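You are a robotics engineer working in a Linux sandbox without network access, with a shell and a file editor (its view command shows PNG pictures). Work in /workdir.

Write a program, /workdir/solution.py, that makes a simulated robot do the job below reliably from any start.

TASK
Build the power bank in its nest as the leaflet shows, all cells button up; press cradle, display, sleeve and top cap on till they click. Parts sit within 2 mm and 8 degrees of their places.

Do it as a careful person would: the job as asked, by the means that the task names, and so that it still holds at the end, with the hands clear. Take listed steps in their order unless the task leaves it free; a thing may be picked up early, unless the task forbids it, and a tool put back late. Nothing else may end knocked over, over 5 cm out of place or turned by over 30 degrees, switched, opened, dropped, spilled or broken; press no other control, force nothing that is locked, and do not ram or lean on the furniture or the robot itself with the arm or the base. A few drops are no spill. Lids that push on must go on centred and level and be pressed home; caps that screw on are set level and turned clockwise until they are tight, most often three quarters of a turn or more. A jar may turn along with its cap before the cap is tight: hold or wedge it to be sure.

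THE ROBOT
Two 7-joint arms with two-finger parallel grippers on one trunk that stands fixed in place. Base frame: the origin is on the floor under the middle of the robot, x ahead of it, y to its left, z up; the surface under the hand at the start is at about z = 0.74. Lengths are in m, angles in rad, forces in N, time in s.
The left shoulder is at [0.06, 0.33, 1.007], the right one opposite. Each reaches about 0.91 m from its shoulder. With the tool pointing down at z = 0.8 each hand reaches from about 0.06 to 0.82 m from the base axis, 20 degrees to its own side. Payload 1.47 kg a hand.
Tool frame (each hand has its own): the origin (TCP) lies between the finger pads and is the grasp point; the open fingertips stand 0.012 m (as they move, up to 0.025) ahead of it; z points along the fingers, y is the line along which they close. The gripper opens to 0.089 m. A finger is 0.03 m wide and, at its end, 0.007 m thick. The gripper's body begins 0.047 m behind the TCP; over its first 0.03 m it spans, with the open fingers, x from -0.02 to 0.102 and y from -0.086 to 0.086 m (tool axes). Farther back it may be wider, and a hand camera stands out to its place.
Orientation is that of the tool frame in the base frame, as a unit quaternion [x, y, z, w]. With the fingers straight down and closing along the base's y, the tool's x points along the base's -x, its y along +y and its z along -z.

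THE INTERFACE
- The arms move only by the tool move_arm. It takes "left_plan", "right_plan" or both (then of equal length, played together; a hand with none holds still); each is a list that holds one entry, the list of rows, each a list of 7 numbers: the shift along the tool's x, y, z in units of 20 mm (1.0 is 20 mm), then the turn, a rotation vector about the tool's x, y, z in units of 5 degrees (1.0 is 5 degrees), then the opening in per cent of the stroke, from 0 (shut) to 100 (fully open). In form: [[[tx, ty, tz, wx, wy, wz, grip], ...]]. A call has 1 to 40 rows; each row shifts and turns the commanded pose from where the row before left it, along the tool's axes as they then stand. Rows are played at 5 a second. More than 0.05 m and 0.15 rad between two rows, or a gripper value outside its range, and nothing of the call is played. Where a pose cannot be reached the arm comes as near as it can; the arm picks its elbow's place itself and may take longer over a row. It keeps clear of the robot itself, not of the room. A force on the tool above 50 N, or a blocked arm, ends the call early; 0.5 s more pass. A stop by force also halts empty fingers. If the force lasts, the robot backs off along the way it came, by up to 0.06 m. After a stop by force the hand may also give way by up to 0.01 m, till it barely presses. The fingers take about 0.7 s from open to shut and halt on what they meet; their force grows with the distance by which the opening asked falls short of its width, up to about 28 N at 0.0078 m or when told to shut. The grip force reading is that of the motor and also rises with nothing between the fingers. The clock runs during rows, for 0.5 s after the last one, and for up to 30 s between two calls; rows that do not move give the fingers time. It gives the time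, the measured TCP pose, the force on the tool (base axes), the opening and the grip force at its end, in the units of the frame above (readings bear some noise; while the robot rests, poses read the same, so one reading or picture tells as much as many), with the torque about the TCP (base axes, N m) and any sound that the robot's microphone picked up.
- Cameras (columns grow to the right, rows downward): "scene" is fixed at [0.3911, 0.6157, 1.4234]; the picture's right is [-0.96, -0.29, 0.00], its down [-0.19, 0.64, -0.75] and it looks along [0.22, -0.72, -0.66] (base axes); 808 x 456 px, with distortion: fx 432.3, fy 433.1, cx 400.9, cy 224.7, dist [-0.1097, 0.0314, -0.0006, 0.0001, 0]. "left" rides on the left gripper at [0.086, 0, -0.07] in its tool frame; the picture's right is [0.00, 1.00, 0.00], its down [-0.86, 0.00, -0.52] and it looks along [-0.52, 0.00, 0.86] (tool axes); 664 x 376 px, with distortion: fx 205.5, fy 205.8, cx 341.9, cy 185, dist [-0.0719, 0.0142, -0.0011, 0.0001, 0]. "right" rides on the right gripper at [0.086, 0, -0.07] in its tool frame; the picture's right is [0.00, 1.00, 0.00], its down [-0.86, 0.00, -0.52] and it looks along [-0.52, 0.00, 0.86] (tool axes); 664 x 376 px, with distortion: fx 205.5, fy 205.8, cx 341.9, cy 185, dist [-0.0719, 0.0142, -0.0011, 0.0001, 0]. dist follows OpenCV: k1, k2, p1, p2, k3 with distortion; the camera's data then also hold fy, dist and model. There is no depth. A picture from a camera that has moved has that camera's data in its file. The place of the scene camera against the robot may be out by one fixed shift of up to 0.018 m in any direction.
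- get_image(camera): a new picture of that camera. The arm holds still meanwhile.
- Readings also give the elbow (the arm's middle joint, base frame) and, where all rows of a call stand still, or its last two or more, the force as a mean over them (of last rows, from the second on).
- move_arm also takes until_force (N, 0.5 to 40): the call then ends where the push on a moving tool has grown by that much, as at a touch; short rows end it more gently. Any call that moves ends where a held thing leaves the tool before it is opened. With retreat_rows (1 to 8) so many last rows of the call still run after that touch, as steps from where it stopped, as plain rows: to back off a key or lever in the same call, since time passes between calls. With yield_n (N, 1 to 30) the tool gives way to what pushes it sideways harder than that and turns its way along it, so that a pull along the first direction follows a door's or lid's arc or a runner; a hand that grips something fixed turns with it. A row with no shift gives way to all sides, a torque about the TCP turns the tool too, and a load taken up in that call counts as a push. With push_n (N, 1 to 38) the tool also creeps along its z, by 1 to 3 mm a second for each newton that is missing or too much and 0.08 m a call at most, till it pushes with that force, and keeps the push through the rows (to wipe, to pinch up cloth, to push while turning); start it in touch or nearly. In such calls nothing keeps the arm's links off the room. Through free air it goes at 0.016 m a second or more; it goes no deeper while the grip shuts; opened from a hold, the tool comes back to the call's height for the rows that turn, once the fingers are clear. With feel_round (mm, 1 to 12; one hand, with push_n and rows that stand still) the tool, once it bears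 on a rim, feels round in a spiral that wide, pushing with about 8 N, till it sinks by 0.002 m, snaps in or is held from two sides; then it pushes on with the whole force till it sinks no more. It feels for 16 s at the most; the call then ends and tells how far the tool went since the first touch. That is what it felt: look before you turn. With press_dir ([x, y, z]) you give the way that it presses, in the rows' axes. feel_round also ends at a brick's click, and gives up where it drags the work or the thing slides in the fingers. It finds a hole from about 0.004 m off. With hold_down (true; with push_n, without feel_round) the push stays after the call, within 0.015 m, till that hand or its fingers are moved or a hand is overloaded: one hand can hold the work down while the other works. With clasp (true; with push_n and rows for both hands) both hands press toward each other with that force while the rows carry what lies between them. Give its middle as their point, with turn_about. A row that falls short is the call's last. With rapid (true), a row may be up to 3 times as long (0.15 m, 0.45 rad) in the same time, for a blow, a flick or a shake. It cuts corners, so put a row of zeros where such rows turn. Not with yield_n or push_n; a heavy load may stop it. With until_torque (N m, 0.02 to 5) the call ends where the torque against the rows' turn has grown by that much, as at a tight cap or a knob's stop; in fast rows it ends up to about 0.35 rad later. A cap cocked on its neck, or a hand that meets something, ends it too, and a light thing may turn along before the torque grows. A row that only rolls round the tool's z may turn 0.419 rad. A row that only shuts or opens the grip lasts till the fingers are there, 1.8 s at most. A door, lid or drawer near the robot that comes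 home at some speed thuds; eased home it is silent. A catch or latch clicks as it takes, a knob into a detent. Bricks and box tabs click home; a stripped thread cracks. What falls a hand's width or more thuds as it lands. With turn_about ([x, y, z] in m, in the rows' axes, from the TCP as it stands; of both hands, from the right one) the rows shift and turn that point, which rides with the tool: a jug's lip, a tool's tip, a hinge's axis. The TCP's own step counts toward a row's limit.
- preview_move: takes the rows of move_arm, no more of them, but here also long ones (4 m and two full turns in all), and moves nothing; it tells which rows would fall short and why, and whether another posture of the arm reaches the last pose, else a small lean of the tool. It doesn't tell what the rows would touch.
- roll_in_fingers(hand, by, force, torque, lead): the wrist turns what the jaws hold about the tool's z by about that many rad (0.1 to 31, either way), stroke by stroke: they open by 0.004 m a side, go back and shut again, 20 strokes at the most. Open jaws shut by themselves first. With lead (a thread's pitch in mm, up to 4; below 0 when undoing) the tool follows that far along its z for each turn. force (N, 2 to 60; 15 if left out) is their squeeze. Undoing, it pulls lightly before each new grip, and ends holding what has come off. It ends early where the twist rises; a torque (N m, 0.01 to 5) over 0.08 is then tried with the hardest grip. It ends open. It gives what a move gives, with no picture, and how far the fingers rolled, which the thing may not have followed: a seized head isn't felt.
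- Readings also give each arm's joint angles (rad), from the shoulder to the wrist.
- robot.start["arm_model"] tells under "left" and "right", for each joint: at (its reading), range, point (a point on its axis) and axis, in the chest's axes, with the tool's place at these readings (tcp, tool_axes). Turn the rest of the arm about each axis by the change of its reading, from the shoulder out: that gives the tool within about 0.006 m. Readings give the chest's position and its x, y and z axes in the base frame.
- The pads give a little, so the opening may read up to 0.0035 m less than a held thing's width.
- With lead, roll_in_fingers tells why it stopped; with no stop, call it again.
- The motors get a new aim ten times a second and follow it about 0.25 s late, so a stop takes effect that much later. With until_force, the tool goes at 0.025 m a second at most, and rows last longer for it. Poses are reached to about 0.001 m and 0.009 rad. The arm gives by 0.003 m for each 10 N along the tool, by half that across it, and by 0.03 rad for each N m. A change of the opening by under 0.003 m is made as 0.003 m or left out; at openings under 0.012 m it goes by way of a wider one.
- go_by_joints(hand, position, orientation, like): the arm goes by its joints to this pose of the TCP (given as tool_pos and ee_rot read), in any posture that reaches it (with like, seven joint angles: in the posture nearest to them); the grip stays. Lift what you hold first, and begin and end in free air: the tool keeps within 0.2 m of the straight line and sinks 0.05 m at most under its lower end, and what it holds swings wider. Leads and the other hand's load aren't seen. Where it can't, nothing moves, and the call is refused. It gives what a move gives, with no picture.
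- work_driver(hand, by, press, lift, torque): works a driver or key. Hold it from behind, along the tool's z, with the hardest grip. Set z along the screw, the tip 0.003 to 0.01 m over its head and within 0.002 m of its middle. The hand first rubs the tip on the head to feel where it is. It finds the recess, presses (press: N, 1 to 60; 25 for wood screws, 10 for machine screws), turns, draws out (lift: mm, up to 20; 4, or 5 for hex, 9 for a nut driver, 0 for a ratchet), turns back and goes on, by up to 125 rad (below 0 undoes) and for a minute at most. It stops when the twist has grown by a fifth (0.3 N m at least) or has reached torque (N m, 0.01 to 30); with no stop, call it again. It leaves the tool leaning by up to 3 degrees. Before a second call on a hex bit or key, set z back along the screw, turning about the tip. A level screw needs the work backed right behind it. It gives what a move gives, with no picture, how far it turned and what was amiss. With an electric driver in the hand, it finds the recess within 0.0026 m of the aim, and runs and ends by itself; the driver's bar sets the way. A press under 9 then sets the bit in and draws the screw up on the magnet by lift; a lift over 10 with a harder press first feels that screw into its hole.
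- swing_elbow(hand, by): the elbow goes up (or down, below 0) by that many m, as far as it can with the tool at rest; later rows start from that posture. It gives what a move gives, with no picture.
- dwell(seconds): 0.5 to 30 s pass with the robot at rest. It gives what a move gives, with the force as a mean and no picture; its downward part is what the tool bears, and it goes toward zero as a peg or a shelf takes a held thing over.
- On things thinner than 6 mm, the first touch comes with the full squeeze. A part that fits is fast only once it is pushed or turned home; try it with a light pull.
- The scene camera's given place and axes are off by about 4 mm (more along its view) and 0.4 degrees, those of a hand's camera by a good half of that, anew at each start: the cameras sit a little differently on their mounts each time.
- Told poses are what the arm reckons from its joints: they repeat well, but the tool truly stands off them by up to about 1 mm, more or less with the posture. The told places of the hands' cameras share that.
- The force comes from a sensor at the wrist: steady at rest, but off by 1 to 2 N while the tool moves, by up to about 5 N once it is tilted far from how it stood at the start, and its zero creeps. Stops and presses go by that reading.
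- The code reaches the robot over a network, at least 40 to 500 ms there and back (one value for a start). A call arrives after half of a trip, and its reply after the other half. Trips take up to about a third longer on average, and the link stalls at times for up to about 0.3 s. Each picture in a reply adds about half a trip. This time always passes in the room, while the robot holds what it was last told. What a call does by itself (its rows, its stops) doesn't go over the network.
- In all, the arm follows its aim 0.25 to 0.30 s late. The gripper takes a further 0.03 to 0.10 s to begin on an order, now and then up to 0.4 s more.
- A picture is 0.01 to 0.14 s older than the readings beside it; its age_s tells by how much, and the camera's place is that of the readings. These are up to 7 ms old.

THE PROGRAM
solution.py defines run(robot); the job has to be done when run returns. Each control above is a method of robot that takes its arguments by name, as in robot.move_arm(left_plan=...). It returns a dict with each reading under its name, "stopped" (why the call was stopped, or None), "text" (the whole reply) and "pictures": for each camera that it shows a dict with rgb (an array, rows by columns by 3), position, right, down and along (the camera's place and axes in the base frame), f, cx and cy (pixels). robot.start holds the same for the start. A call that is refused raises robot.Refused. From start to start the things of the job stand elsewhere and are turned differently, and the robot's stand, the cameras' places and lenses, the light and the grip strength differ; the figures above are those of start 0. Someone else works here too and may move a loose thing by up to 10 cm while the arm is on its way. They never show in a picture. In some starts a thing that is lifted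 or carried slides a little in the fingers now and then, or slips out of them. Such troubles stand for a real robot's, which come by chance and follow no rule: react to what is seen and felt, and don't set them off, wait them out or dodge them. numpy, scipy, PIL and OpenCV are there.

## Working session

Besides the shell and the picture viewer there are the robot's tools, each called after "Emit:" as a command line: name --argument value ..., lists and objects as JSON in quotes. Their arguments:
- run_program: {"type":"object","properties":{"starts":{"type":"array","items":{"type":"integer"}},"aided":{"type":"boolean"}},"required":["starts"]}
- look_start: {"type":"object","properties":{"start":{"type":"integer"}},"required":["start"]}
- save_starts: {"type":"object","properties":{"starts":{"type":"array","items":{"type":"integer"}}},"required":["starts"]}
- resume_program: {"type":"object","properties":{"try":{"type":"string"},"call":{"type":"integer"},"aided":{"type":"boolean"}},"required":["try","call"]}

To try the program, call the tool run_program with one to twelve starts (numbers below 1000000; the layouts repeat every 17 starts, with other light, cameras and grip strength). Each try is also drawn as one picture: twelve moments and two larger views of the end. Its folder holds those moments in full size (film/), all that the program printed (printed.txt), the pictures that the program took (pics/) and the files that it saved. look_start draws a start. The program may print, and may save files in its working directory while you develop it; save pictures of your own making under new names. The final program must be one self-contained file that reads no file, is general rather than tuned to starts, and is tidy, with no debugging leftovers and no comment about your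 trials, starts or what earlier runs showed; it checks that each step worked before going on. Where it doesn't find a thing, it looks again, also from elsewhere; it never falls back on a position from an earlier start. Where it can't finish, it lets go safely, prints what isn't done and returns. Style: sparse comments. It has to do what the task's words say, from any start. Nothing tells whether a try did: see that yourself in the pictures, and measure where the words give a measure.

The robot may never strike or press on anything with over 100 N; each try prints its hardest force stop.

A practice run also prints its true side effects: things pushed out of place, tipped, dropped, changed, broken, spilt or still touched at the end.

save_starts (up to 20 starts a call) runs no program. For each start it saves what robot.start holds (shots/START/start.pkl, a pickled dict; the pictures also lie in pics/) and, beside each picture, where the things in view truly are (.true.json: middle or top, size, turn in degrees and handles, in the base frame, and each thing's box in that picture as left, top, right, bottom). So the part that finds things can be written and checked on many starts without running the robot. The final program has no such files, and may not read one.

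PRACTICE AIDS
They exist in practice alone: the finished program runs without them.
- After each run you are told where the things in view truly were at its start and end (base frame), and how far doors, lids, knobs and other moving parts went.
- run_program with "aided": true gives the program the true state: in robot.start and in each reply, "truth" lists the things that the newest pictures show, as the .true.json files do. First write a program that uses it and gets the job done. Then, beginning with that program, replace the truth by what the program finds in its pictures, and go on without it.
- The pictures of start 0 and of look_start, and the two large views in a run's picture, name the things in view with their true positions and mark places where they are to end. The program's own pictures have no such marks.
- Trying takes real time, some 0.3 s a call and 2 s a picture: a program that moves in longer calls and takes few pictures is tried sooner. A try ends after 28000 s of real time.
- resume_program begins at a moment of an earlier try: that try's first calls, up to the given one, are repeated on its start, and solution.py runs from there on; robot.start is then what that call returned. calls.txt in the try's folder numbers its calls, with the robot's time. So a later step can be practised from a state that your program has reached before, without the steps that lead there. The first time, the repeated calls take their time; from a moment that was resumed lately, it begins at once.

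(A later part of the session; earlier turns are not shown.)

```bash
cd /workdir; ls; wc -l src/*.py dev/*.py; cat src/a_core.py src/b_mesh.py
```

```text
dev
pics
runs
shots
solution.py
src
start0
    91 src/a_core.py
    80 src/b_mesh.py
   119 src/c_parts.py
   221 src/d_vision.py
   127 src/e_arm.py
   218 src/f_find.py
   166 src/g_plan.py
   275 src/h_build.py
    15 dev/an1.py
    16 dev/an2.py
    34 dev/an3.py
     6 dev/an4.py
    30 dev/an5.py
    36 dev/arm0.py
    59 dev/base0.py
    36 dev/cal1.py
    15 dev/cal2.py
    15 dev/cal3.py
    15 dev/cal4.py
    12 dev/calls.py
    28 dev/col1.py
    22 dev/det.py
    18 dev/geo.py
    35 dev/hdr.py
    18 dev/leaf.py
    90 dev/lib.py
    82 dev/param_parts.py
    25 dev/plan1.py
    20 dev/rec.py
  1924 total
"""Builds the power bank in its nest: plate, cradle, cells, spacer, bars, board, display, button, sleeve, cap."""
import collections
import functools
import itertools

import cv2
import numpy as np
from scipy import fft
from scipy.optimize import least_squares
from scipy.spatial import cKDTree
from scipy.spatial.transform import Rotation

MM = 1e-3
UP = np.array([0.0, 0.0, 1.0])
STROKE = 0.0888
MAT = 0.006


class Trouble(Exception):
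    """A step did not work out."""


# ---------------------------------------------------------------- geometry

def unit(v):
    return np.asarray(v, float) / np.linalg.norm(v)


def norm(v):
    return float(np.linalg.norm(v))


def pose(p=(0, 0, 0), R=None):
    T = np.eye(4)
    T[:3, 3] = p
    if R is not None:
        T[:3, :3] = R
    return T


def shift(x=0.0, y=0.0, z=0.0):
    return pose((x, y, z))


def spin(axis, degrees):
    return pose(R=Rotation.from_euler(axis, degrees, degrees=True).as_matrix())


def twist(v):
    return pose(v[:3], Rotation.from_rotvec(v[3:]).as_matrix())


def inv(T):
    return pose(-T[:3, :3].T @ T[:3, 3], T[:3, :3].T)


def apply(T, points):
    return np.asarray(points, float) @ T[:3, :3].T + T[:3, 3]


def rotvec(T):
    return Rotation.from_matrix(T[:3, :3]).as_rotvec()


def yaw_of(T):
    return np.degrees(np.arctan2(T[1, 0], T[0, 0]))


def tilt_of(T):
    return np.degrees(np.arccos(np.clip(T[2, 2], -1, 1)))


def wrap(degrees, period=360.0):
    return (degrees + period / 2) % period - period / 2


def levelled(T, limit=2.5):
    """T with the axis that is within `limit` degrees of the vertical made vertical."""
    axis = T[:3, np.abs(T[2, :3]).argmax()]
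    turn = np.cross(axis * np.sign(axis[2]), UP)
    return pose(T[:3, 3], Rotation.from_rotvec(turn).as_matrix() @ T[:3, :3]) if norm(turn) < np.radians(limit) else T


def downward(p, yaw=0.0, pitch=0.0):
    """Tool pose with the fingers down; pitch swings them away from the camera's side."""
    return pose(p) @ spin('z', yaw) @ spin('y', 180 - pitch)


def tip_ahead(opening):
    """How far the fingertips stand ahead of the TCP."""
    return np.sqrt(0.055 ** 2 - (0.0355 - (STROKE - opening) / 2) ** 2) - 0.030


# ---------------------------------------------------------------- shapes
# A face is (four corners in mm, anticlockwise from outside, name of its shade).

def flat(x0, x1, y0, y1, z, shade):
    (x0, x1), (y0, y1) = sorted((x0, x1)), sorted((y0, y1))
    return [([(x0, y0, z), (x1, y0, z), (x1, y1, z), (x0, y1, z)], shade)]


def walls(outline, z0, z1, shade, facets=4):
    faces = []
    for a, b in zip(outline, outline[1:] + outline[:1]):
        facing = int(np.round(np.arctan2(b[1] - a[1], b[0] - a[0]) / (2 * np.pi) * facets + 1e-3)) % facets
        faces.append(([(*a, z0), (*b, z0), (*b, z1), (*a, z1)], f'{shade}:{facing}'))
    return faces


def lid(outline, z, shade):
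    n = len(outline)
    return [([(*outline[k], z) for k in (i, i + 1, n - 2 - i, n - 1 - i)], shade) for i in range(n // 2 - 1)]


def band(outer, inner, z, shade):
    return [([(*outer[i - 1], z), (*outer[i], z), (*inner[i], z), (*inner[i - 1], z)], shade)
            for i in range(len(outer))]


def oblong(x, y, half_x, half_y):
    return [(x - half_x, y - half_y), (x + half_x, y - half_y), (x + half_x, y + half_y), (x - half_x, y + half_y)]


def circle(x, y, radius, n=16):
    radius = radius * (1 + (np.pi / n) ** 2 / 3)
    return [(x + radius * np.cos(a), y + radius * np.sin(a)) for a in np.arange(n) * 2 * np.pi / n]


def prism(outline, z0, z1, shade, side=None, facets=4):
    return (lid(outline, z1, shade) + walls(outline, z0, z1, side or shade, facets)
            + lid(outline[::-1], z0, (side or shade) + ':under'))


def block(x0, x1, y0, y1, z0, z1, shade, side=None):
    return prism(oblong((x0 + x1) / 2, (y0 + y1) / 2, abs(x1 - x0) / 2, abs(y1 - y0) / 2), z0, z1, shade, side)


def pierced(half_x, half_y, holes, z, shade):
    """A level face with oblong holes (x, y, half_x, half_y)."""
    cuts = sorted({-half_x, half_x, *(round(h[0] + s * h[2], 3) for h in holes for s in (-1, 1))})
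    faces = []
    for x0, x1 in zip(cuts, cuts[1:]):
        ends = sorted([-half_y, half_y] + [h[1] + s * h[3] for h in holes for s in (-1, 1)
                                           if abs((x0 + x1) / 2 - h[0]) < h[2]])
        for y0, y1 in zip(ends[::2], ends[1::2]):
            faces += flat(x0, x1, y0, y1, z, shade)
    return faces


def grille(half_x, half_y, holes, z0, z1, shade, inner, side=None, x=0.0):
    faces = pierced(half_x, half_y, holes, z1, shade)
    faces += [(corners[::-1], name) for corners, name in pierced(half_x, half_y, holes, z0, shade + ':under')]
    faces += walls(oblong(0, 0, half_x, half_y), z0, z1, side or shade)
    for hole in holes:
        faces += walls(oblong(*hole)[::-1], z0, z1, inner)
    return moved(faces, x=x)


def moved(faces, x=0.0, y=0.0, z=0.0):
    return [(np.add(corners, (x, y, z)), shade) for corners, shade in faces]


class Shape:
    def __init__(self, faces):
        self.faces = faces
        self.shades = sorted({shade for _, shade in faces})
        self.quads = np.array([corners for corners, _ in faces], float) * MM
        self.group = np.array([self.shades.index(shade) for _, shade in faces])
        self.low, self.high = self.quads.min((0, 1)), self.quads.max((0, 1))
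        self.middle = (self.low + self.high) / 2
        self.corners = np.array(list(itertools.product(*zip(self.low, self.high))))
```

```bash
cd /workdir; cat src/c_parts.py
```

```text
PIXEL_ORIGIN = -0.5
PITCH = 20.5
def sites(pitch=PITCH):
    return [((i - 1.5) * pitch, (j - 0.5) * pitch) for i in range(4) for j in range(2)]

def plate_faces(L=40.0, W=19.33, t=1.8, r=4.35, h=3.2, hx=20.5, hr=1.7, pitch=20.5):
    faces = prism(oblong(0, 0, L, W), 0, t, 'plate')
    for x, y in sites(pitch):
        faces += prism(circle(x, y, r), t, h, 'pad', facets=1)
    for x in (-hx, hx):
        faces += lid(circle(x, 0, hr, 10), t + 0.02, 'eye')
    return faces

def cradle_faces(L=41.62, W=21.06, p=9.56, H=27.8, pitch=20.5):
    return grille(L, W, [(x, y, p, p) for x, y in sites(pitch)], 0, H, 'cradle', 'pocket')

def spacer_faces(L=41.48, W=21.16, p=9.69, h1=7.68, h2=10.05, s=5.5, sl=39.86, h3=16.5, H=19.68, bx=39.41, by=18.8, ax=32.74, ay=11.88, px=33.46, py=16.07):
    faces = grille(L, W, [(x, y, p, p) for x, y in sites()], 0, h1, 'rib', 'bay', 'spacer')
    faces += grille(L, W, [(0, y, sl, s) for y in (-PITCH / 2, PITCH / 2)], h1, h2, 'spacer', 'spacer')
    for i, j in itertools.product((-1, 1), repeat=2):
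        faces += block(i * bx, i * L, j * ay, j * W, h2, H, 'spacer') + block(i * ax, i * bx, j * by, j * W, h2, H, 'spacer')
        faces += block(i * px, i * bx, j * py, j * by, h2, h3, 'ledge')
    return faces

def bar_faces(L=39.3, W=5.18, t=1.0, l=6.9, w=1.0, H=7.5):
    return prism(oblong(0, 0, L, W), 0, t, 'bar') + prism(oblong(0, 0, l, w), t, H, 'bar')

def board_faces(L=39.01, W=18.38, t=1.69, ux=-26.18, uy=8.05, ul=7.18, uw=3.42, H=11.49, dx=5.94, dl=12.38, dw=7.4, fw=1.15, fh=3.68, bx=28.73, bl=4.86):
    faces = prism(oblong(0, 0, L, W), 0, t, 'border') + flat(-L + 0.5, L - 0.5, -W + 0.5, W - 0.5, t + 0.02, 'board')
    for y in (-uy, uy):
        faces += prism(oblong(ux, y, ul, uw), t, H, 'port') + lid(oblong(ux, y, ul - 0.5, uw - 0.5), H + 0.02, 'mouth')
    faces += grille(dl + fw, dw + fw, [(0, 0, dl, dw)], t, fh, 'socket', 'socket', x=dx)
    faces += grille(bl + fw, bl + fw, [(0, 0, bl, bl)], t, fh, 'socket', 'socket', x=bx)
    return faces

def display_faces(L=12.0, W=6.9, H=9.8):
    return prism(oblong(0, 0, L, W), 0, H, 'screen', 'case')

def button_faces(r=4.37, H=9.7):
    return prism(circle(0, 0, r), 0, H, 'button', facets=1)

def cell_faces(r=9.25, H=64.2, r1=7.05, r2=4.21, H2=64.8):
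    return (prism(circle(0, 0, r, 24), 0, H, 'shoulder', 'wrap', facets=1) + lid(circle(0, 0, r1, 20), H + 0.02, 'ring')
            + prism(circle(0, 0, r2), H, H2, 'pole', facets=1))

def cap_faces(L=43.55, W=23.37, z0=3.9, z1=11.3, H=12.85, ux=-26.18, uy=7.84, ul=6.47, uw=2.8, dx=6.2, dl=9.88, dw=4.75, bx=29.2, br=3.58):
    holes = [(ux, -uy, ul, uw), (ux, uy, ul, uw), (dx, 0, dl, dw), (bx, 0, br, br)]
    faces = grille(L, W, holes, z1, H, 'cap', 'window') + walls(oblong(0, 0, L, W), z0, z1, 'cap')
    faces += band(circle(bx, 0, br * 1.5), circle(bx, 0, br), H, 'cap') + walls(circle(bx, 0, br)[::-1], z1, H, 'window')
    faces += flat(ux - 6.5, ux + 6.5, -2.2, 2.2, H + 0.02, 'print')
    for i, hole in enumerate(holes):
        faces += lid(oblong(*hole), z1, f'view{i}')
    return faces

def nest_faces(L=61.55, W=41.7, t=3.5, bl=43.57, bw=23.58, H=9.8, cl=49.9, cw=29.6, ch=8.1, ax=30.3, ay=9.85, hx=20.5, hr=1.5, hh=14.0):
    faces = prism(oblong(0, 0, L, W), 0, t, 'nest') + prism(oblong(0, 0, bl, bw), t, H, 'base')
    for i, j in itertools.product((-1, 1), repeat=2):
        faces += block(i * (bl + 0.4), i * cl, j * ay, j * cw, t, ch, 'stop') + block(i * ax, i * (bl + 0.4), j * (bw + 0.4), j * cw, t, ch, 'stop')
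    for x in (-hx, hx):
        faces += prism(circle(x, 0, hr, 8), H, hh, 'pin', facets=1)
    return faces

def sleeve_faces(L=43.9, W=23.4, t=1.2, H=82.0):
    return grille(L, W, [(0, 0, L - t, W - t)], 0, H, 'rim', 'lining', 'sleeve')

def bevelled(x0, x1, half, cut):
    return [(x0, cut - half), (x0 + cut, -half), (x1 - cut, -half), (x1, cut - half), (x1, half - cut), (x1 - cut, half), (x0 + cut, half), (x0, half - cut)]

def finger_faces(w=88.8, gap=0.0, e=0.0, pw=14.71, pt=1.5, pe=0.3, pl=37.7, fw=16.1, ft=6.9, fl=38.0, kw=7.8, kt=14.03, ke=7.8, c=1.68, kc=3.0):
    tip, y = tip_ahead(w * MM) / MM + e, w / 2 + gap
    faces = []
    for side in (-1, 1):
        for outline, y0, y1 in ((bevelled(tip - pl, tip - pe, pw, c), y, y + pt), (bevelled(tip - fl, tip, fw, c), y + pt, y + ft), (bevelled(tip - 48, tip - ke, kw, kc), y + ft, y + kt)):
            faces += prism(outline, *sorted((side * y0, side * y1)), 'finger')
    return [(np.roll(corners, -1, 1), shade) for corners, shade in faces]

def linkage_faces(w=88.8):
    tip, y = tip_ahead(w * MM) / MM, w / 2
    faces = block(-22, 22, -48, 48, -90, -47, 'body')
    for side in (-1, 1):
        outline = [(side * a, b) for a, b in ((y + 4, tip - 38), (y + 1, tip - 46), (13, -76), (50, -76), (y + 42, tip - 64), (y + 17, tip - 38))][::side]
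        faces += [(np.roll(corners, 1, 1), shade) for corners, shade in prism(outline, -15, 15.5, 'link')]
    return faces

def rack_faces():
    tube = grille(14.8, 14.8, [(0, 0, 10, 10)], 0, 20.1, 'rack', 'well')
    return [face for i in range(4) for j in range(2) for face in moved(tube, (i - 1.5) * 41.5, (j - 0.5) * 45.5)]


UPRIGHT, FLIPPED = [np.eye(4)], [spin('x', 180)]
ON_SIDE, ON_END = [spin('x', 90), spin('x', -90)], [spin('y', 90), spin('y', -90)]


class Kind:
    """A sort of thing. `tone` covers `share` of it from above, its outline is sharpest `level` mm up, `period` is
    the turn that leaves it looking the same and `good` the score that tells it from others."""

    def __init__(self, name, faces, tone, share, level, period, good, rests=(UPRIGHT,), count=1):
        self.name, self.shape, self.tone, self.share = name, Shape(faces), tone, share
        self.level, self.period, self.good, self.rests, self.count = level * MM, period, good, rests, count
        self.size = self.shape.high - self.shape.low


TUMBLES = (UPRIGHT, ON_SIDE, FLIPPED, ON_END)
NEST = Kind('nest', nest_faces(), 'grey', 0.9, 3.5, 180, 0.6)
RACK = Kind('rack', rack_faces(), 'pink', 0.4, 20, 180, 0.6)
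PLATE = Kind('contact plate', plate_faces(), 'pale', 0.7, 7, 180, 0.55)
CRADLE = Kind('cradle', cradle_faces(), 'black', 0.75, 28, 180, 0.5, TUMBLES)
CELL = Kind('cell', cell_faces(), 'teal', 0.9, 9, 0, 0.45, count=8)
SPACER = Kind('spacer', spacer_faces(), 'pale', 0.5, 10, 180, 0.6, TUMBLES)
BAR = Kind('contact bar', bar_faces(), 'warm', 0.8, 7, 180, 0.55, count=2)
BOARD = Kind('charging board', board_faces(), 'blue', 0.7, 7, 360, 0.4)
DISPLAY = Kind('display', display_faces(), 'dim', 0.8, 10, 180, 0.35, TUMBLES)
BUTTON = Kind('button', button_faces(), 'red', 0.6, 8, 0, 0.5, (UPRIGHT, ON_SIDE[:1]))
SLEEVE = Kind('sleeve', sleeve_faces(), 'grey', 0.9, 82, 180, 0.5, (ON_SIDE[:1], UPRIGHT, ON_END[:1]))
CAP = Kind('top cap', cap_faces(), 'dark', 0.8, 13, 360, 0.45, TUMBLES[:3])
KINDS = (NEST, RACK, CELL, BOARD, BAR, BUTTON, SPACER, PLATE, CRADLE, SLEEVE, CAP, DISPLAY)
```

```bash
cd /workdir; cat src/d_vision.py src/e_arm.py
```

```text
# ---------------------------------------------------------------- matching shapes to pictures

GAMMA = 2.2
FINE = 3  # rendered samples along a pixel's side
VIVID = (2 * np.eye(3) - 1 / 3).astype(np.float32)  # hue counts twice as much as brightness


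def blur(image, sigma):
    return cv2.GaussianBlur(image, (0, 0), sigma).reshape(image.shape)


def grow(mask, pixels):
    return cv2.dilate(mask.astype(np.uint8), cv2.getStructuringElement(cv2.MORPH_ELLIPSE, (2 * pixels + 1,) * 2)) > 0


def rasterize(quads, focal, cx, cy, width, height):
    """Index of the nearest quad (or -1) and its inverse depth per pixel; quads are in the camera's frame."""
    normal = np.cross(quads[:, 2] - quads[:, 0], quads[:, 3] - quads[:, 1])
    offset = (normal * quads[:, 0]).sum(1)
    shown = np.flatnonzero((offset < -1e-13) & (quads[:, :, 2].min(1) > 0.01))
    quads, plane = quads[shown], normal[shown] / offset[shown, None]
    u = quads[..., 0] / quads[..., 2] * focal + cx
    v = quads[..., 1] / quads[..., 2] * focal + cy
    top = np.ceil(v.min(1)).clip(0, height).astype(int)
    count = np.ceil(v.max(1)).clip(0, height).astype(int) - top
    face = np.repeat(np.arange(len(shown)), count)
    row = np.arange(count.sum()) + np.repeat(top - np.cumsum(count) + count, count)
    u0, v0, u1, v1 = u[face], v[face], np.roll(u, 1, 1)[face], np.roll(v, 1, 1)[face]
    cut = (v0 <= row[:, None]) != (v1 <= row[:, None])
    x = u0 + (row[:, None] - v0) * (u1 - u0) / np.where(cut, v1 - v0, 1)
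    left = np.ceil(np.where(cut, x, np.inf).min(1).clip(0, width)).astype(int)
    length = (np.ceil(np.where(cut, x, -np.inf).max(1).clip(0, width)).astype(int) - left).clip(0)
    plane = plane[face] * 2.0 ** 30
    slope = (plane[:, 0] / focal).astype(np.int64) << 16
    first = (plane[:, 0] * (left - cx) / focal + plane[:, 1] * (row - cy) / focal + plane[:, 2]).astype(np.int64)
    start = np.cumsum(length) - length
    run = np.arange(length.sum())
    keys = np.repeat((first << 16) + shown[face] + 1 - slope * start, length) + np.repeat(slope, length) * run
    nearest = np.zeros(width * height, np.int64)
    np.maximum.at(nearest, run + np.repeat(row * width + left - start, length), keys)
    nearest = nearest.reshape(height, width)
    return (nearest & 0xFFFF).astype(np.int32) - 1, nearest * np.float32(2.0 ** -46)


class Picture:
    """A hand camera's picture; `frame` is the camera's pose and `hand` the gripper's faces in the room."""

    def __init__(self, data, tool, mount, opening):
        self.light = 255 * (np.asarray(data['rgb'], np.float32) / 255) ** GAMMA
        self.focal = np.array([data['f'], data.get('fy', data['f'])])
        self.centre = np.array([data['cx'], data['cy']]) + PIXEL_ORIGIN
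        self.dist = data.get('dist', np.zeros(5))
        self.tool, self.frame, self.opening = tool, tool @ mount, opening
        self.hand = apply(tool, Shape(finger_faces(opening / MM) + linkage_faces(opening / MM)).quads)

    def pixels(self, rays):
        depth = np.maximum(rays[..., 2], 1e-6)
        x, y = rays[..., 0] / depth, rays[..., 1] / depth
        k1, k2, p1, p2, k3 = self.dist
        r2 = np.minimum(x * x + y * y, 20)
        gain = 1 + r2 * (k1 + r2 * (k2 + r2 * k3))
        bent = np.stack([x * gain + 2 * p1 * x * y + p2 * (r2 + 2 * x * x),
                         y * gain + 2 * p2 * x * y + p1 * (r2 + 2 * y * y)], -1)
        return np.where(r2[..., None] < 20, bent * self.focal + self.centre, -9).astype(np.float32)

    def sample(self, rays, image):
        """Colours along these rays of the camera's frame, and which of them lie in the picture."""
        pixels = self.pixels(rays)
        inside = cv2.remap(np.ones(image.shape[:2], np.uint8), pixels, None, cv2.INTER_NEAREST) > 0
        return cv2.remap(image, pixels, None, cv2.INTER_CUBIC, borderMode=cv2.BORDER_REPLICATE), inside


class Window:
    """An undistorted cut-out of a picture around a shape."""

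    def __init__(self, picture, shape, T, zoom=1.0, margin=10, cover=None):
        corners = apply(inv(picture.frame) @ T, shape.corners)
        ahead = unit(corners.mean(0))
        across = unit(np.cross([0.12, 1, 0], ahead))
        self.turn = pose(R=np.array([across, np.cross(ahead, across), ahead]).T)
        self.picture = picture
        self.focal = picture.focal[0] * zoom / max(ahead[2], 0.6)
        corners = corners @ self.turn[:3, :3]
        spots = (corners[:, :2] / np.maximum(corners[:, 2:], 0.01)).clip(-1.2, 1.2) * self.focal
        self.cx, self.cy = margin - spots.min(0)
        self.width, self.height = (np.ptp(spots, axis=0) + 2 * margin + 1).astype(int)
        x, y = np.meshgrid(np.arange(self.width) - self.cx, np.arange(self.height) - self.cy)
        rays = np.dstack([x, y, np.full(x.shape, self.focal)]) @ self.turn[:3, :3].T
        source = picture.light if zoom >= 1 else blur(picture.light, 0.55 * np.sqrt(zoom ** -2 - 1))
        self.image, self.valid = picture.sample(rays, source)
        self.cover = picture.hand if cover is None else np.concatenate([picture.hand, cover])

    def to_camera(self):
        return inv(self.picture.frame @ self.turn)

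    def render(self, shape, T):
        """Shade of each fine sample (then background, then cover) and its inverse depth."""
        view = self.to_camera()
        quads = np.concatenate([apply(view @ T, shape.quads), apply(view, self.cover)])
        index, near = rasterize(quads, self.focal * FINE, (self.cx + 0.5) * FINE - 0.5, (self.cy + 0.5) * FINE - 0.5,
                                self.width * FINE, self.height * FINE)
        n = len(shape.shades)
        return np.r_[shape.group, np.full(len(self.cover), n + 1), n].astype(np.int32)[index], near

    def coverage(self, shade, n):
        cell = (np.arange(self.height * FINE) // FINE)[:, None] * self.width + np.arange(self.width * FINE) // FINE
        share = np.bincount((cell * n + shade).ravel(), minlength=self.width * self.height * n)
        return share.reshape(self.height, self.width, n).astype(np.float32) / FINE ** 2

    def sensitivity(self, shade, near, paint, M):
        """Change of the rendered colours with each of the six motions of the shape at M."""
        size = self.width * self.height
        change = np.zeros((6, 3, size), np.float32)
        for axis, (dy, dx) in enumerate(((0, 1), (1, 0))):
            y, x = np.nonzero(shade[:shade.shape[0] - dy, :shade.shape[1] - dx] != shade[dy:, dx:])
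            keep = np.maximum(shade[y, x], shade[y + dy, x + dx]) < len(paint)
            y, x = y[keep], x[keep]
            row, column = y // FINE, x // FINE
            jump = (paint[shade[y, x], row, column] - paint[shade[y + dy, x + dx], row, column]) / FINE
            close = np.maximum(near[y, x], near[y + dy, x + dx])
            ray = np.c_[(x / FINE - self.cx) / self.focal, (y / FINE - self.cy) / self.focal, np.ones(len(x))]
            pull = (np.eye(3)[axis] - np.outer(ray[:, axis], UP)) * (self.focal * close)[:, None] @ M[:3, :3]
            flow = np.c_[pull, np.cross(apply(inv(M), ray / close[:, None]), pull)]
            for i, c in itertools.product(range(6), range(3)):
                change[i, c] += np.bincount(row * self.width + column, flow[:, i] * jump[:, c], size)
        return np.ascontiguousarray(change.reshape(18, self.height, self.width).transpose(1, 2, 0))

    def compare(self, shape, T, sheen=True):
        """Paints the shape at T in the colours that suit best; tells how well that fits and how to move it."""
        n = len(shape.shades)
        shade, near = self.render(shape, T)
        share = self.coverage(shade, n + 2)
        body = share[..., :n].sum(2) > 0.5
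        clear = self.valid & ~grow(share[..., n + 1] > 0, 2)
        used = clear & grow(body, 5)
        area = share[clear][:, :n].sum(0)
        if (body & clear).sum() < 10:
            return None
        image = self.image @ VIVID
        present = np.flatnonzero(share[..., :n].any((0, 1)))
        soft = blur(np.ascontiguousarray(share[..., np.r_[present, n]]), 0.6)
        paint = np.zeros((n + 1, self.height, self.width, 3), np.float32)
        around = (clear & ~grow(body, 2)).astype(np.float32)[..., None] + 1e-4
        paint[n] = blur(image * around, 2.0) / blur(around, 2.0)
        goal = image - soft[..., -1:] * paint[n]
        for k in np.flatnonzero(area[present] > 150) if sheen else ():
            inside = clear & ~grow(share[..., present[k]] < 0.99, 1)
            if inside.sum() > 60:
                gate = inside.astype(np.float32)[..., None]
                paint[present[k]] = blur((image - image[inside].mean(0)) * gate, 4.0) / (blur(gate, 4.0) + 0.02)
                goal -= soft[..., k:k + 1] * paint[present[k]]
        gate = used.astype(np.float32)[..., None]
        balance = 0.85 * blur(gate, 0.6) / (blur(gate, 2.5) + 1e-4)
        gain = ((blur(self.image.mean(2), 1.5)[used, None].clip(0) + 1.5) / 255) ** (1 / GAMMA - 1) / GAMMA

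        def edges(layers):
            layers = layers * gate
            return (blur(layers, 0.6) - balance * blur(layers, 2.5))[used] * gain

        basis, goal = edges(soft[..., :-1]), edges(goal)
        weight, misfit = np.ones((len(goal), 1), np.float32), np.zeros(used.shape, np.float32)
        for _ in range(2):
            gram = basis.T @ (basis * weight) + 0.002 * np.eye(len(present))
            tints = np.linalg.solve(gram, basis.T @ (goal * weight) + 0.002 * image[body & clear].mean(0))
            residual = goal - basis @ tints.astype(np.float32)
            misfit[used] = (residual ** 2).sum(1)
            local = blur(misfit, 2.0)[used]
            weight = (1 / (1 + local / (6 * np.median(local) + 18)))[:, None].astype(np.float32)
        paint[present] += tints[:, None, None].astype(np.float32)
        change = edges(blur(self.sensitivity(shade, near, paint, self.to_camera() @ T), 0.6)).reshape(-1, 6, 3)
        gram = basis.T @ (basis * weight) + 0.002 * np.eye(len(present))
        hessian, gradient = np.zeros((6, 6)), np.zeros(6)
        for c in range(3):
            part = change[..., c] - basis @ np.linalg.solve(gram, basis.T @ (change[..., c] * weight))
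            hessian += part.T @ (part * weight)
            gradient += (part * weight).T @ residual[:, c]
        variance = 4 * (weight * residual ** 2).sum() / weight.sum() + 4
        colours = np.zeros((n, 3))
        colours[present] = 255 * ((tints @ np.linalg.inv(VIVID)).clip(0) / 255) ** (1 / GAMMA)
        plain = (edges(image - image[used].mean(0)) ** 2).sum(1)
        return dict(colours=colours, area=area, hessian=hessian / variance, gradient=gradient / variance,
                    left=np.sqrt(misfit[used] + 4).sum(), whole=np.sqrt(plain + 4).sum())


class Match:
    """A shape's pose in some pictures, with the share of their edges that it explains."""

    def __init__(self, shape, T, results):
        self.shape, self.T, self.results = shape, T, results
        self.score = 1 - sum(r['left'] for r in results) / sum(r['whole'] for r in results) if results else 0.0
        self.area = sum(r['area'].sum() for r in results)

    def colour(self, *shades):
        picked = np.array([name in shades or name.split(':')[0] + ':' in shades for name in self.shape.shades])
        area = sum(r['area'][picked].sum() for r in self.results)
        return sum(r['area'][picked] @ r['colours'][picked] for r in self.results) / area if area > 1 else None


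def fit(shape, T, pictures, leeway, zooms=(0.5, 1.0), cover=None, rounds=8):
    """Moves the shape from T until it matches the pictures; leeway is in mm and degrees along its own axes."""
    spread = np.maximum(leeway, 1e-4) * np.repeat([MM, np.pi / 180], 3)
    stiffness, start, results = np.diag(spread ** -2.0), T, []
    reach = norm(shape.high - shape.low) / 2
    for zoom in zooms:
        windows = [Window(picture, shape, T, zoom, cover=cover) for picture in pictures]
        before = np.zeros(6)
        for _ in range(rounds):
            results = [r for r in (window.compare(shape, T, zoom >= 1) for window in windows) if r]
            if not results:
                break
            away = inv(start) @ T
            hessian = sum(r['hessian'] for r in results) + stiffness
            step = np.linalg.solve(hessian, sum(r['gradient'] for r in results)
                                   - stiffness @ np.r_[away[:3, 3], rotvec(away)])
            same_way = step @ hessian @ before > 0.5 * np.sqrt((step @ hessian @ step) * (before @ hessian @ before))
            T, before = T @ twist(step * (1.8 if same_way else 1.0)), step
            if norm(step[:3]) + reach * norm(step[3:]) < 0.04 * MM / zoom ** 3:
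                break
    return Match(shape, T, results)


# ---------------------------------------------------------------- one arm

CAMERA = shift(0.086, 0, -0.07) @ spin('y', -31.13) @ spin('z', 90)


class Chain:
    """An arm's kinematics, solved with the elbow straight above the line from shoulder to wrist."""

    def __init__(self, start, hand):
        model = start['arm_model'][hand]
        chest = pose(start['chest position'], np.array(start['chest axes']).T)
        self.zero, self.limits = np.array(model['at']), np.array(model['range'])
        self.points = apply(chest, model['point'])
        self.axes = np.array([unit(chest[:3, :3] @ axis) for axis in model['axis']])
        self.tool = chest @ pose(model['tcp'], np.array(model['tool_axes']).T)
        self.shoulder = self.points[0]

    def forward(self, joints):
        turns = Rotation.from_rotvec(self.axes * (joints - self.zero)[:, None]).as_matrix()
        T, points, axes = np.eye(4), [], []
        for turn, point, axis in zip(turns, self.points, self.axes):
            points.append(T[:3, :3] @ point + T[:3, 3])
            axes.append(T[:3, :3] @ axis)
            T = T @ pose(point - turn @ point, turn)
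        return T @ self.tool, np.array(points), np.array(axes)

    def solve(self, T):
        """Joint angles for this tool pose, or None if it is not comfortably in reach."""
        wrist = T[:3, 3] - 0.247 * T[:3, 2] - self.shoulder
        if not 0.2 < norm(wrist) < 0.725:
            return None
        joints = np.array([np.arctan2(wrist[1], wrist[0]) * np.sign(self.axes[0, 2]), 0.2, 0, 1.9, 0, 1.1, 0])
        now, _, axes = self.forward(joints)
        joints[6] = np.radians(yaw_of(inv(now) @ T)) * np.sign(axes[6] @ now[:3, 2])
        free = [0, 1, 3, 4, 5, 6]
        for _ in range(30):
            now, points, axes = self.forward(joints)
            error = np.r_[T[:3, 3] - now[:3, 3], 0.3 * rotvec(T @ inv(now))]
            if norm(error) < 2e-4:
                joints[6] = wrap(joints[6], 2 * np.pi)
                inside = (joints > self.limits[:, 0] + 0.2).all() and (joints < self.limits[:, 1] - 0.2).all()
                easy = norm(points[5] - self.shoulder) < 0.640 and abs(joints[4]) < 2.2 and joints[5] > 0.15
                return joints if inside and easy else None
            jacobian = np.vstack([np.cross(axes, now[:3, 3] - points).T, 0.3 * axes.T])[:, free]
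            step = jacobian.T @ np.linalg.solve(jacobian @ jacobian.T + 5e-5 * np.eye(6), error)
            joints[free] += step * min(1, 0.5 / np.abs(step).max())
        return None


class Arm:
    def __init__(self, robot, hand):
        self.robot, self.hand = robot, hand
        self.side = 1 if hand == 'left' else -1
        self.chain = Chain(robot.start, hand)
        self.mount = CAMERA.copy()
        self.clicks, self.load, self.held = 0, None, None
        self.read(robot.start)
        self.aim, self.jaws = self.T.copy(), self.opening

    def read(self, reply):
        hand = self.hand
        self.T = pose(reply[hand + '_tool_pos'], Rotation.from_quat(reply[hand + '_ee_rot']).as_matrix())
        self.joints = np.array(reply[hand + '_joint angles'])
        self.force = np.array(reply[hand + '_contact_force'])
        self.opening = reply[hand + '_opening']
        self.stopped, self.text = reply['stopped'] or '', reply['text']
        self.clicks += self.text.count('click')

    def play(self, poses, jaws=None, **options):
        """One call of move_arm through these poses; keeps track of the pose that the robot aims at."""
        self.jaws = self.jaws if jaws is None else float(np.clip(jaws, 0, STROKE))
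        steps = [inv(a) @ b for a, b in zip([self.aim] + poses, poses)]
        rows = [[*(s[:3, 3] / 0.02).tolist(), *(rotvec(s) / np.radians(5)).tolist(), 100 * self.jaws / STROKE]
                for s in steps]
        self.read(self.robot.move_arm(**{self.hand + '_plan': [rows]}, **options))
        way, self.aim = poses[-1][:3, 3] - self.aim[:3, 3], poses[-1].copy()
        lag = inv(self.aim) @ self.T
        if "row's line" in self.stopped and norm(way) > 1e-5 and norm(rotvec(lag)) < 0.02:
            self.aim[:3, 3] += unit(way) * (unit(way) @ (self.T[:3, 3] - self.aim[:3, 3]))
        elif self.stopped or 'push_n' in options or norm(lag[:3, 3]) > 4 * MM or norm(rotvec(lag)) > 0.03:
            self.aim = self.T.copy()

    def line(self, T, stride=0.03, swing=0.12, start=None):
        start = self.aim if start is None else start
        way, turn = T[:3, 3] - start[:3, 3], rotvec(inv(start) @ T)
        n = max(1, int(np.ceil(max(norm(way) / stride, norm(turn) / swing))))
        return [pose(way * i / n) @ start @ twist(np.r_[0, 0, 0, turn * i / n]) for i in range(1, n + 1)]

    def move(self, T, jaws=None, stride=0.03, rest=0, **options):
        poses = self.line(T, stride) + [T] * rest
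        for i in range(0, len(poses), 40):
            self.play(poses[i:i + 40], jaws, **options)
            if self.stopped:
                break
        return not self.stopped

    def go(self, T, jaws=None):
        if not self.move(T, jaws):
            raise Trouble(f'the {self.hand} arm was stopped: {self.stopped}')

    def settle(self, T):
        """Goes to T and nudges the aim, as the joints move in small steps, till the tool stands over it."""
        self.go(T)
        for nudge in range(5):
            error = (T[:3, 3] - self.T[:3, 3]) * (1, 1, 0)
            if norm(error) < 0.2 * MM:
                break
            self.go(pose(0.6 * error + (0.2 if nudge % 2 else -0.2) * MM * UP) @ self.aim)

    def grip(self, jaws):
        self.play([self.aim] * 2, jaws)

    def by_joints(self, T, joints):
        try:
            self.read(self.robot.go_by_joints(hand=self.hand, position=T[:3, 3].tolist(), like=joints.tolist(),
                                              orientation=Rotation.from_matrix(T[:3, :3]).as_quat().tolist()))
        except self.robot.Refused:
            return False
        self.aim = T.copy() if norm(T[:3, 3] - self.T[:3, 3]) < 2 * MM and not self.stopped else self.T.copy()
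        return not self.stopped

    def look(self):
        data = self.robot.get_image(camera=self.hand)['pictures'][self.hand]
        axes = Rotation.from_matrix(np.array([data['right'], data['down'], data['along']]).T).as_matrix()
        return Picture(data, pose(self.T[:3, 3], axes @ CAMERA[:3, :3].T), self.mount, self.opening)
```

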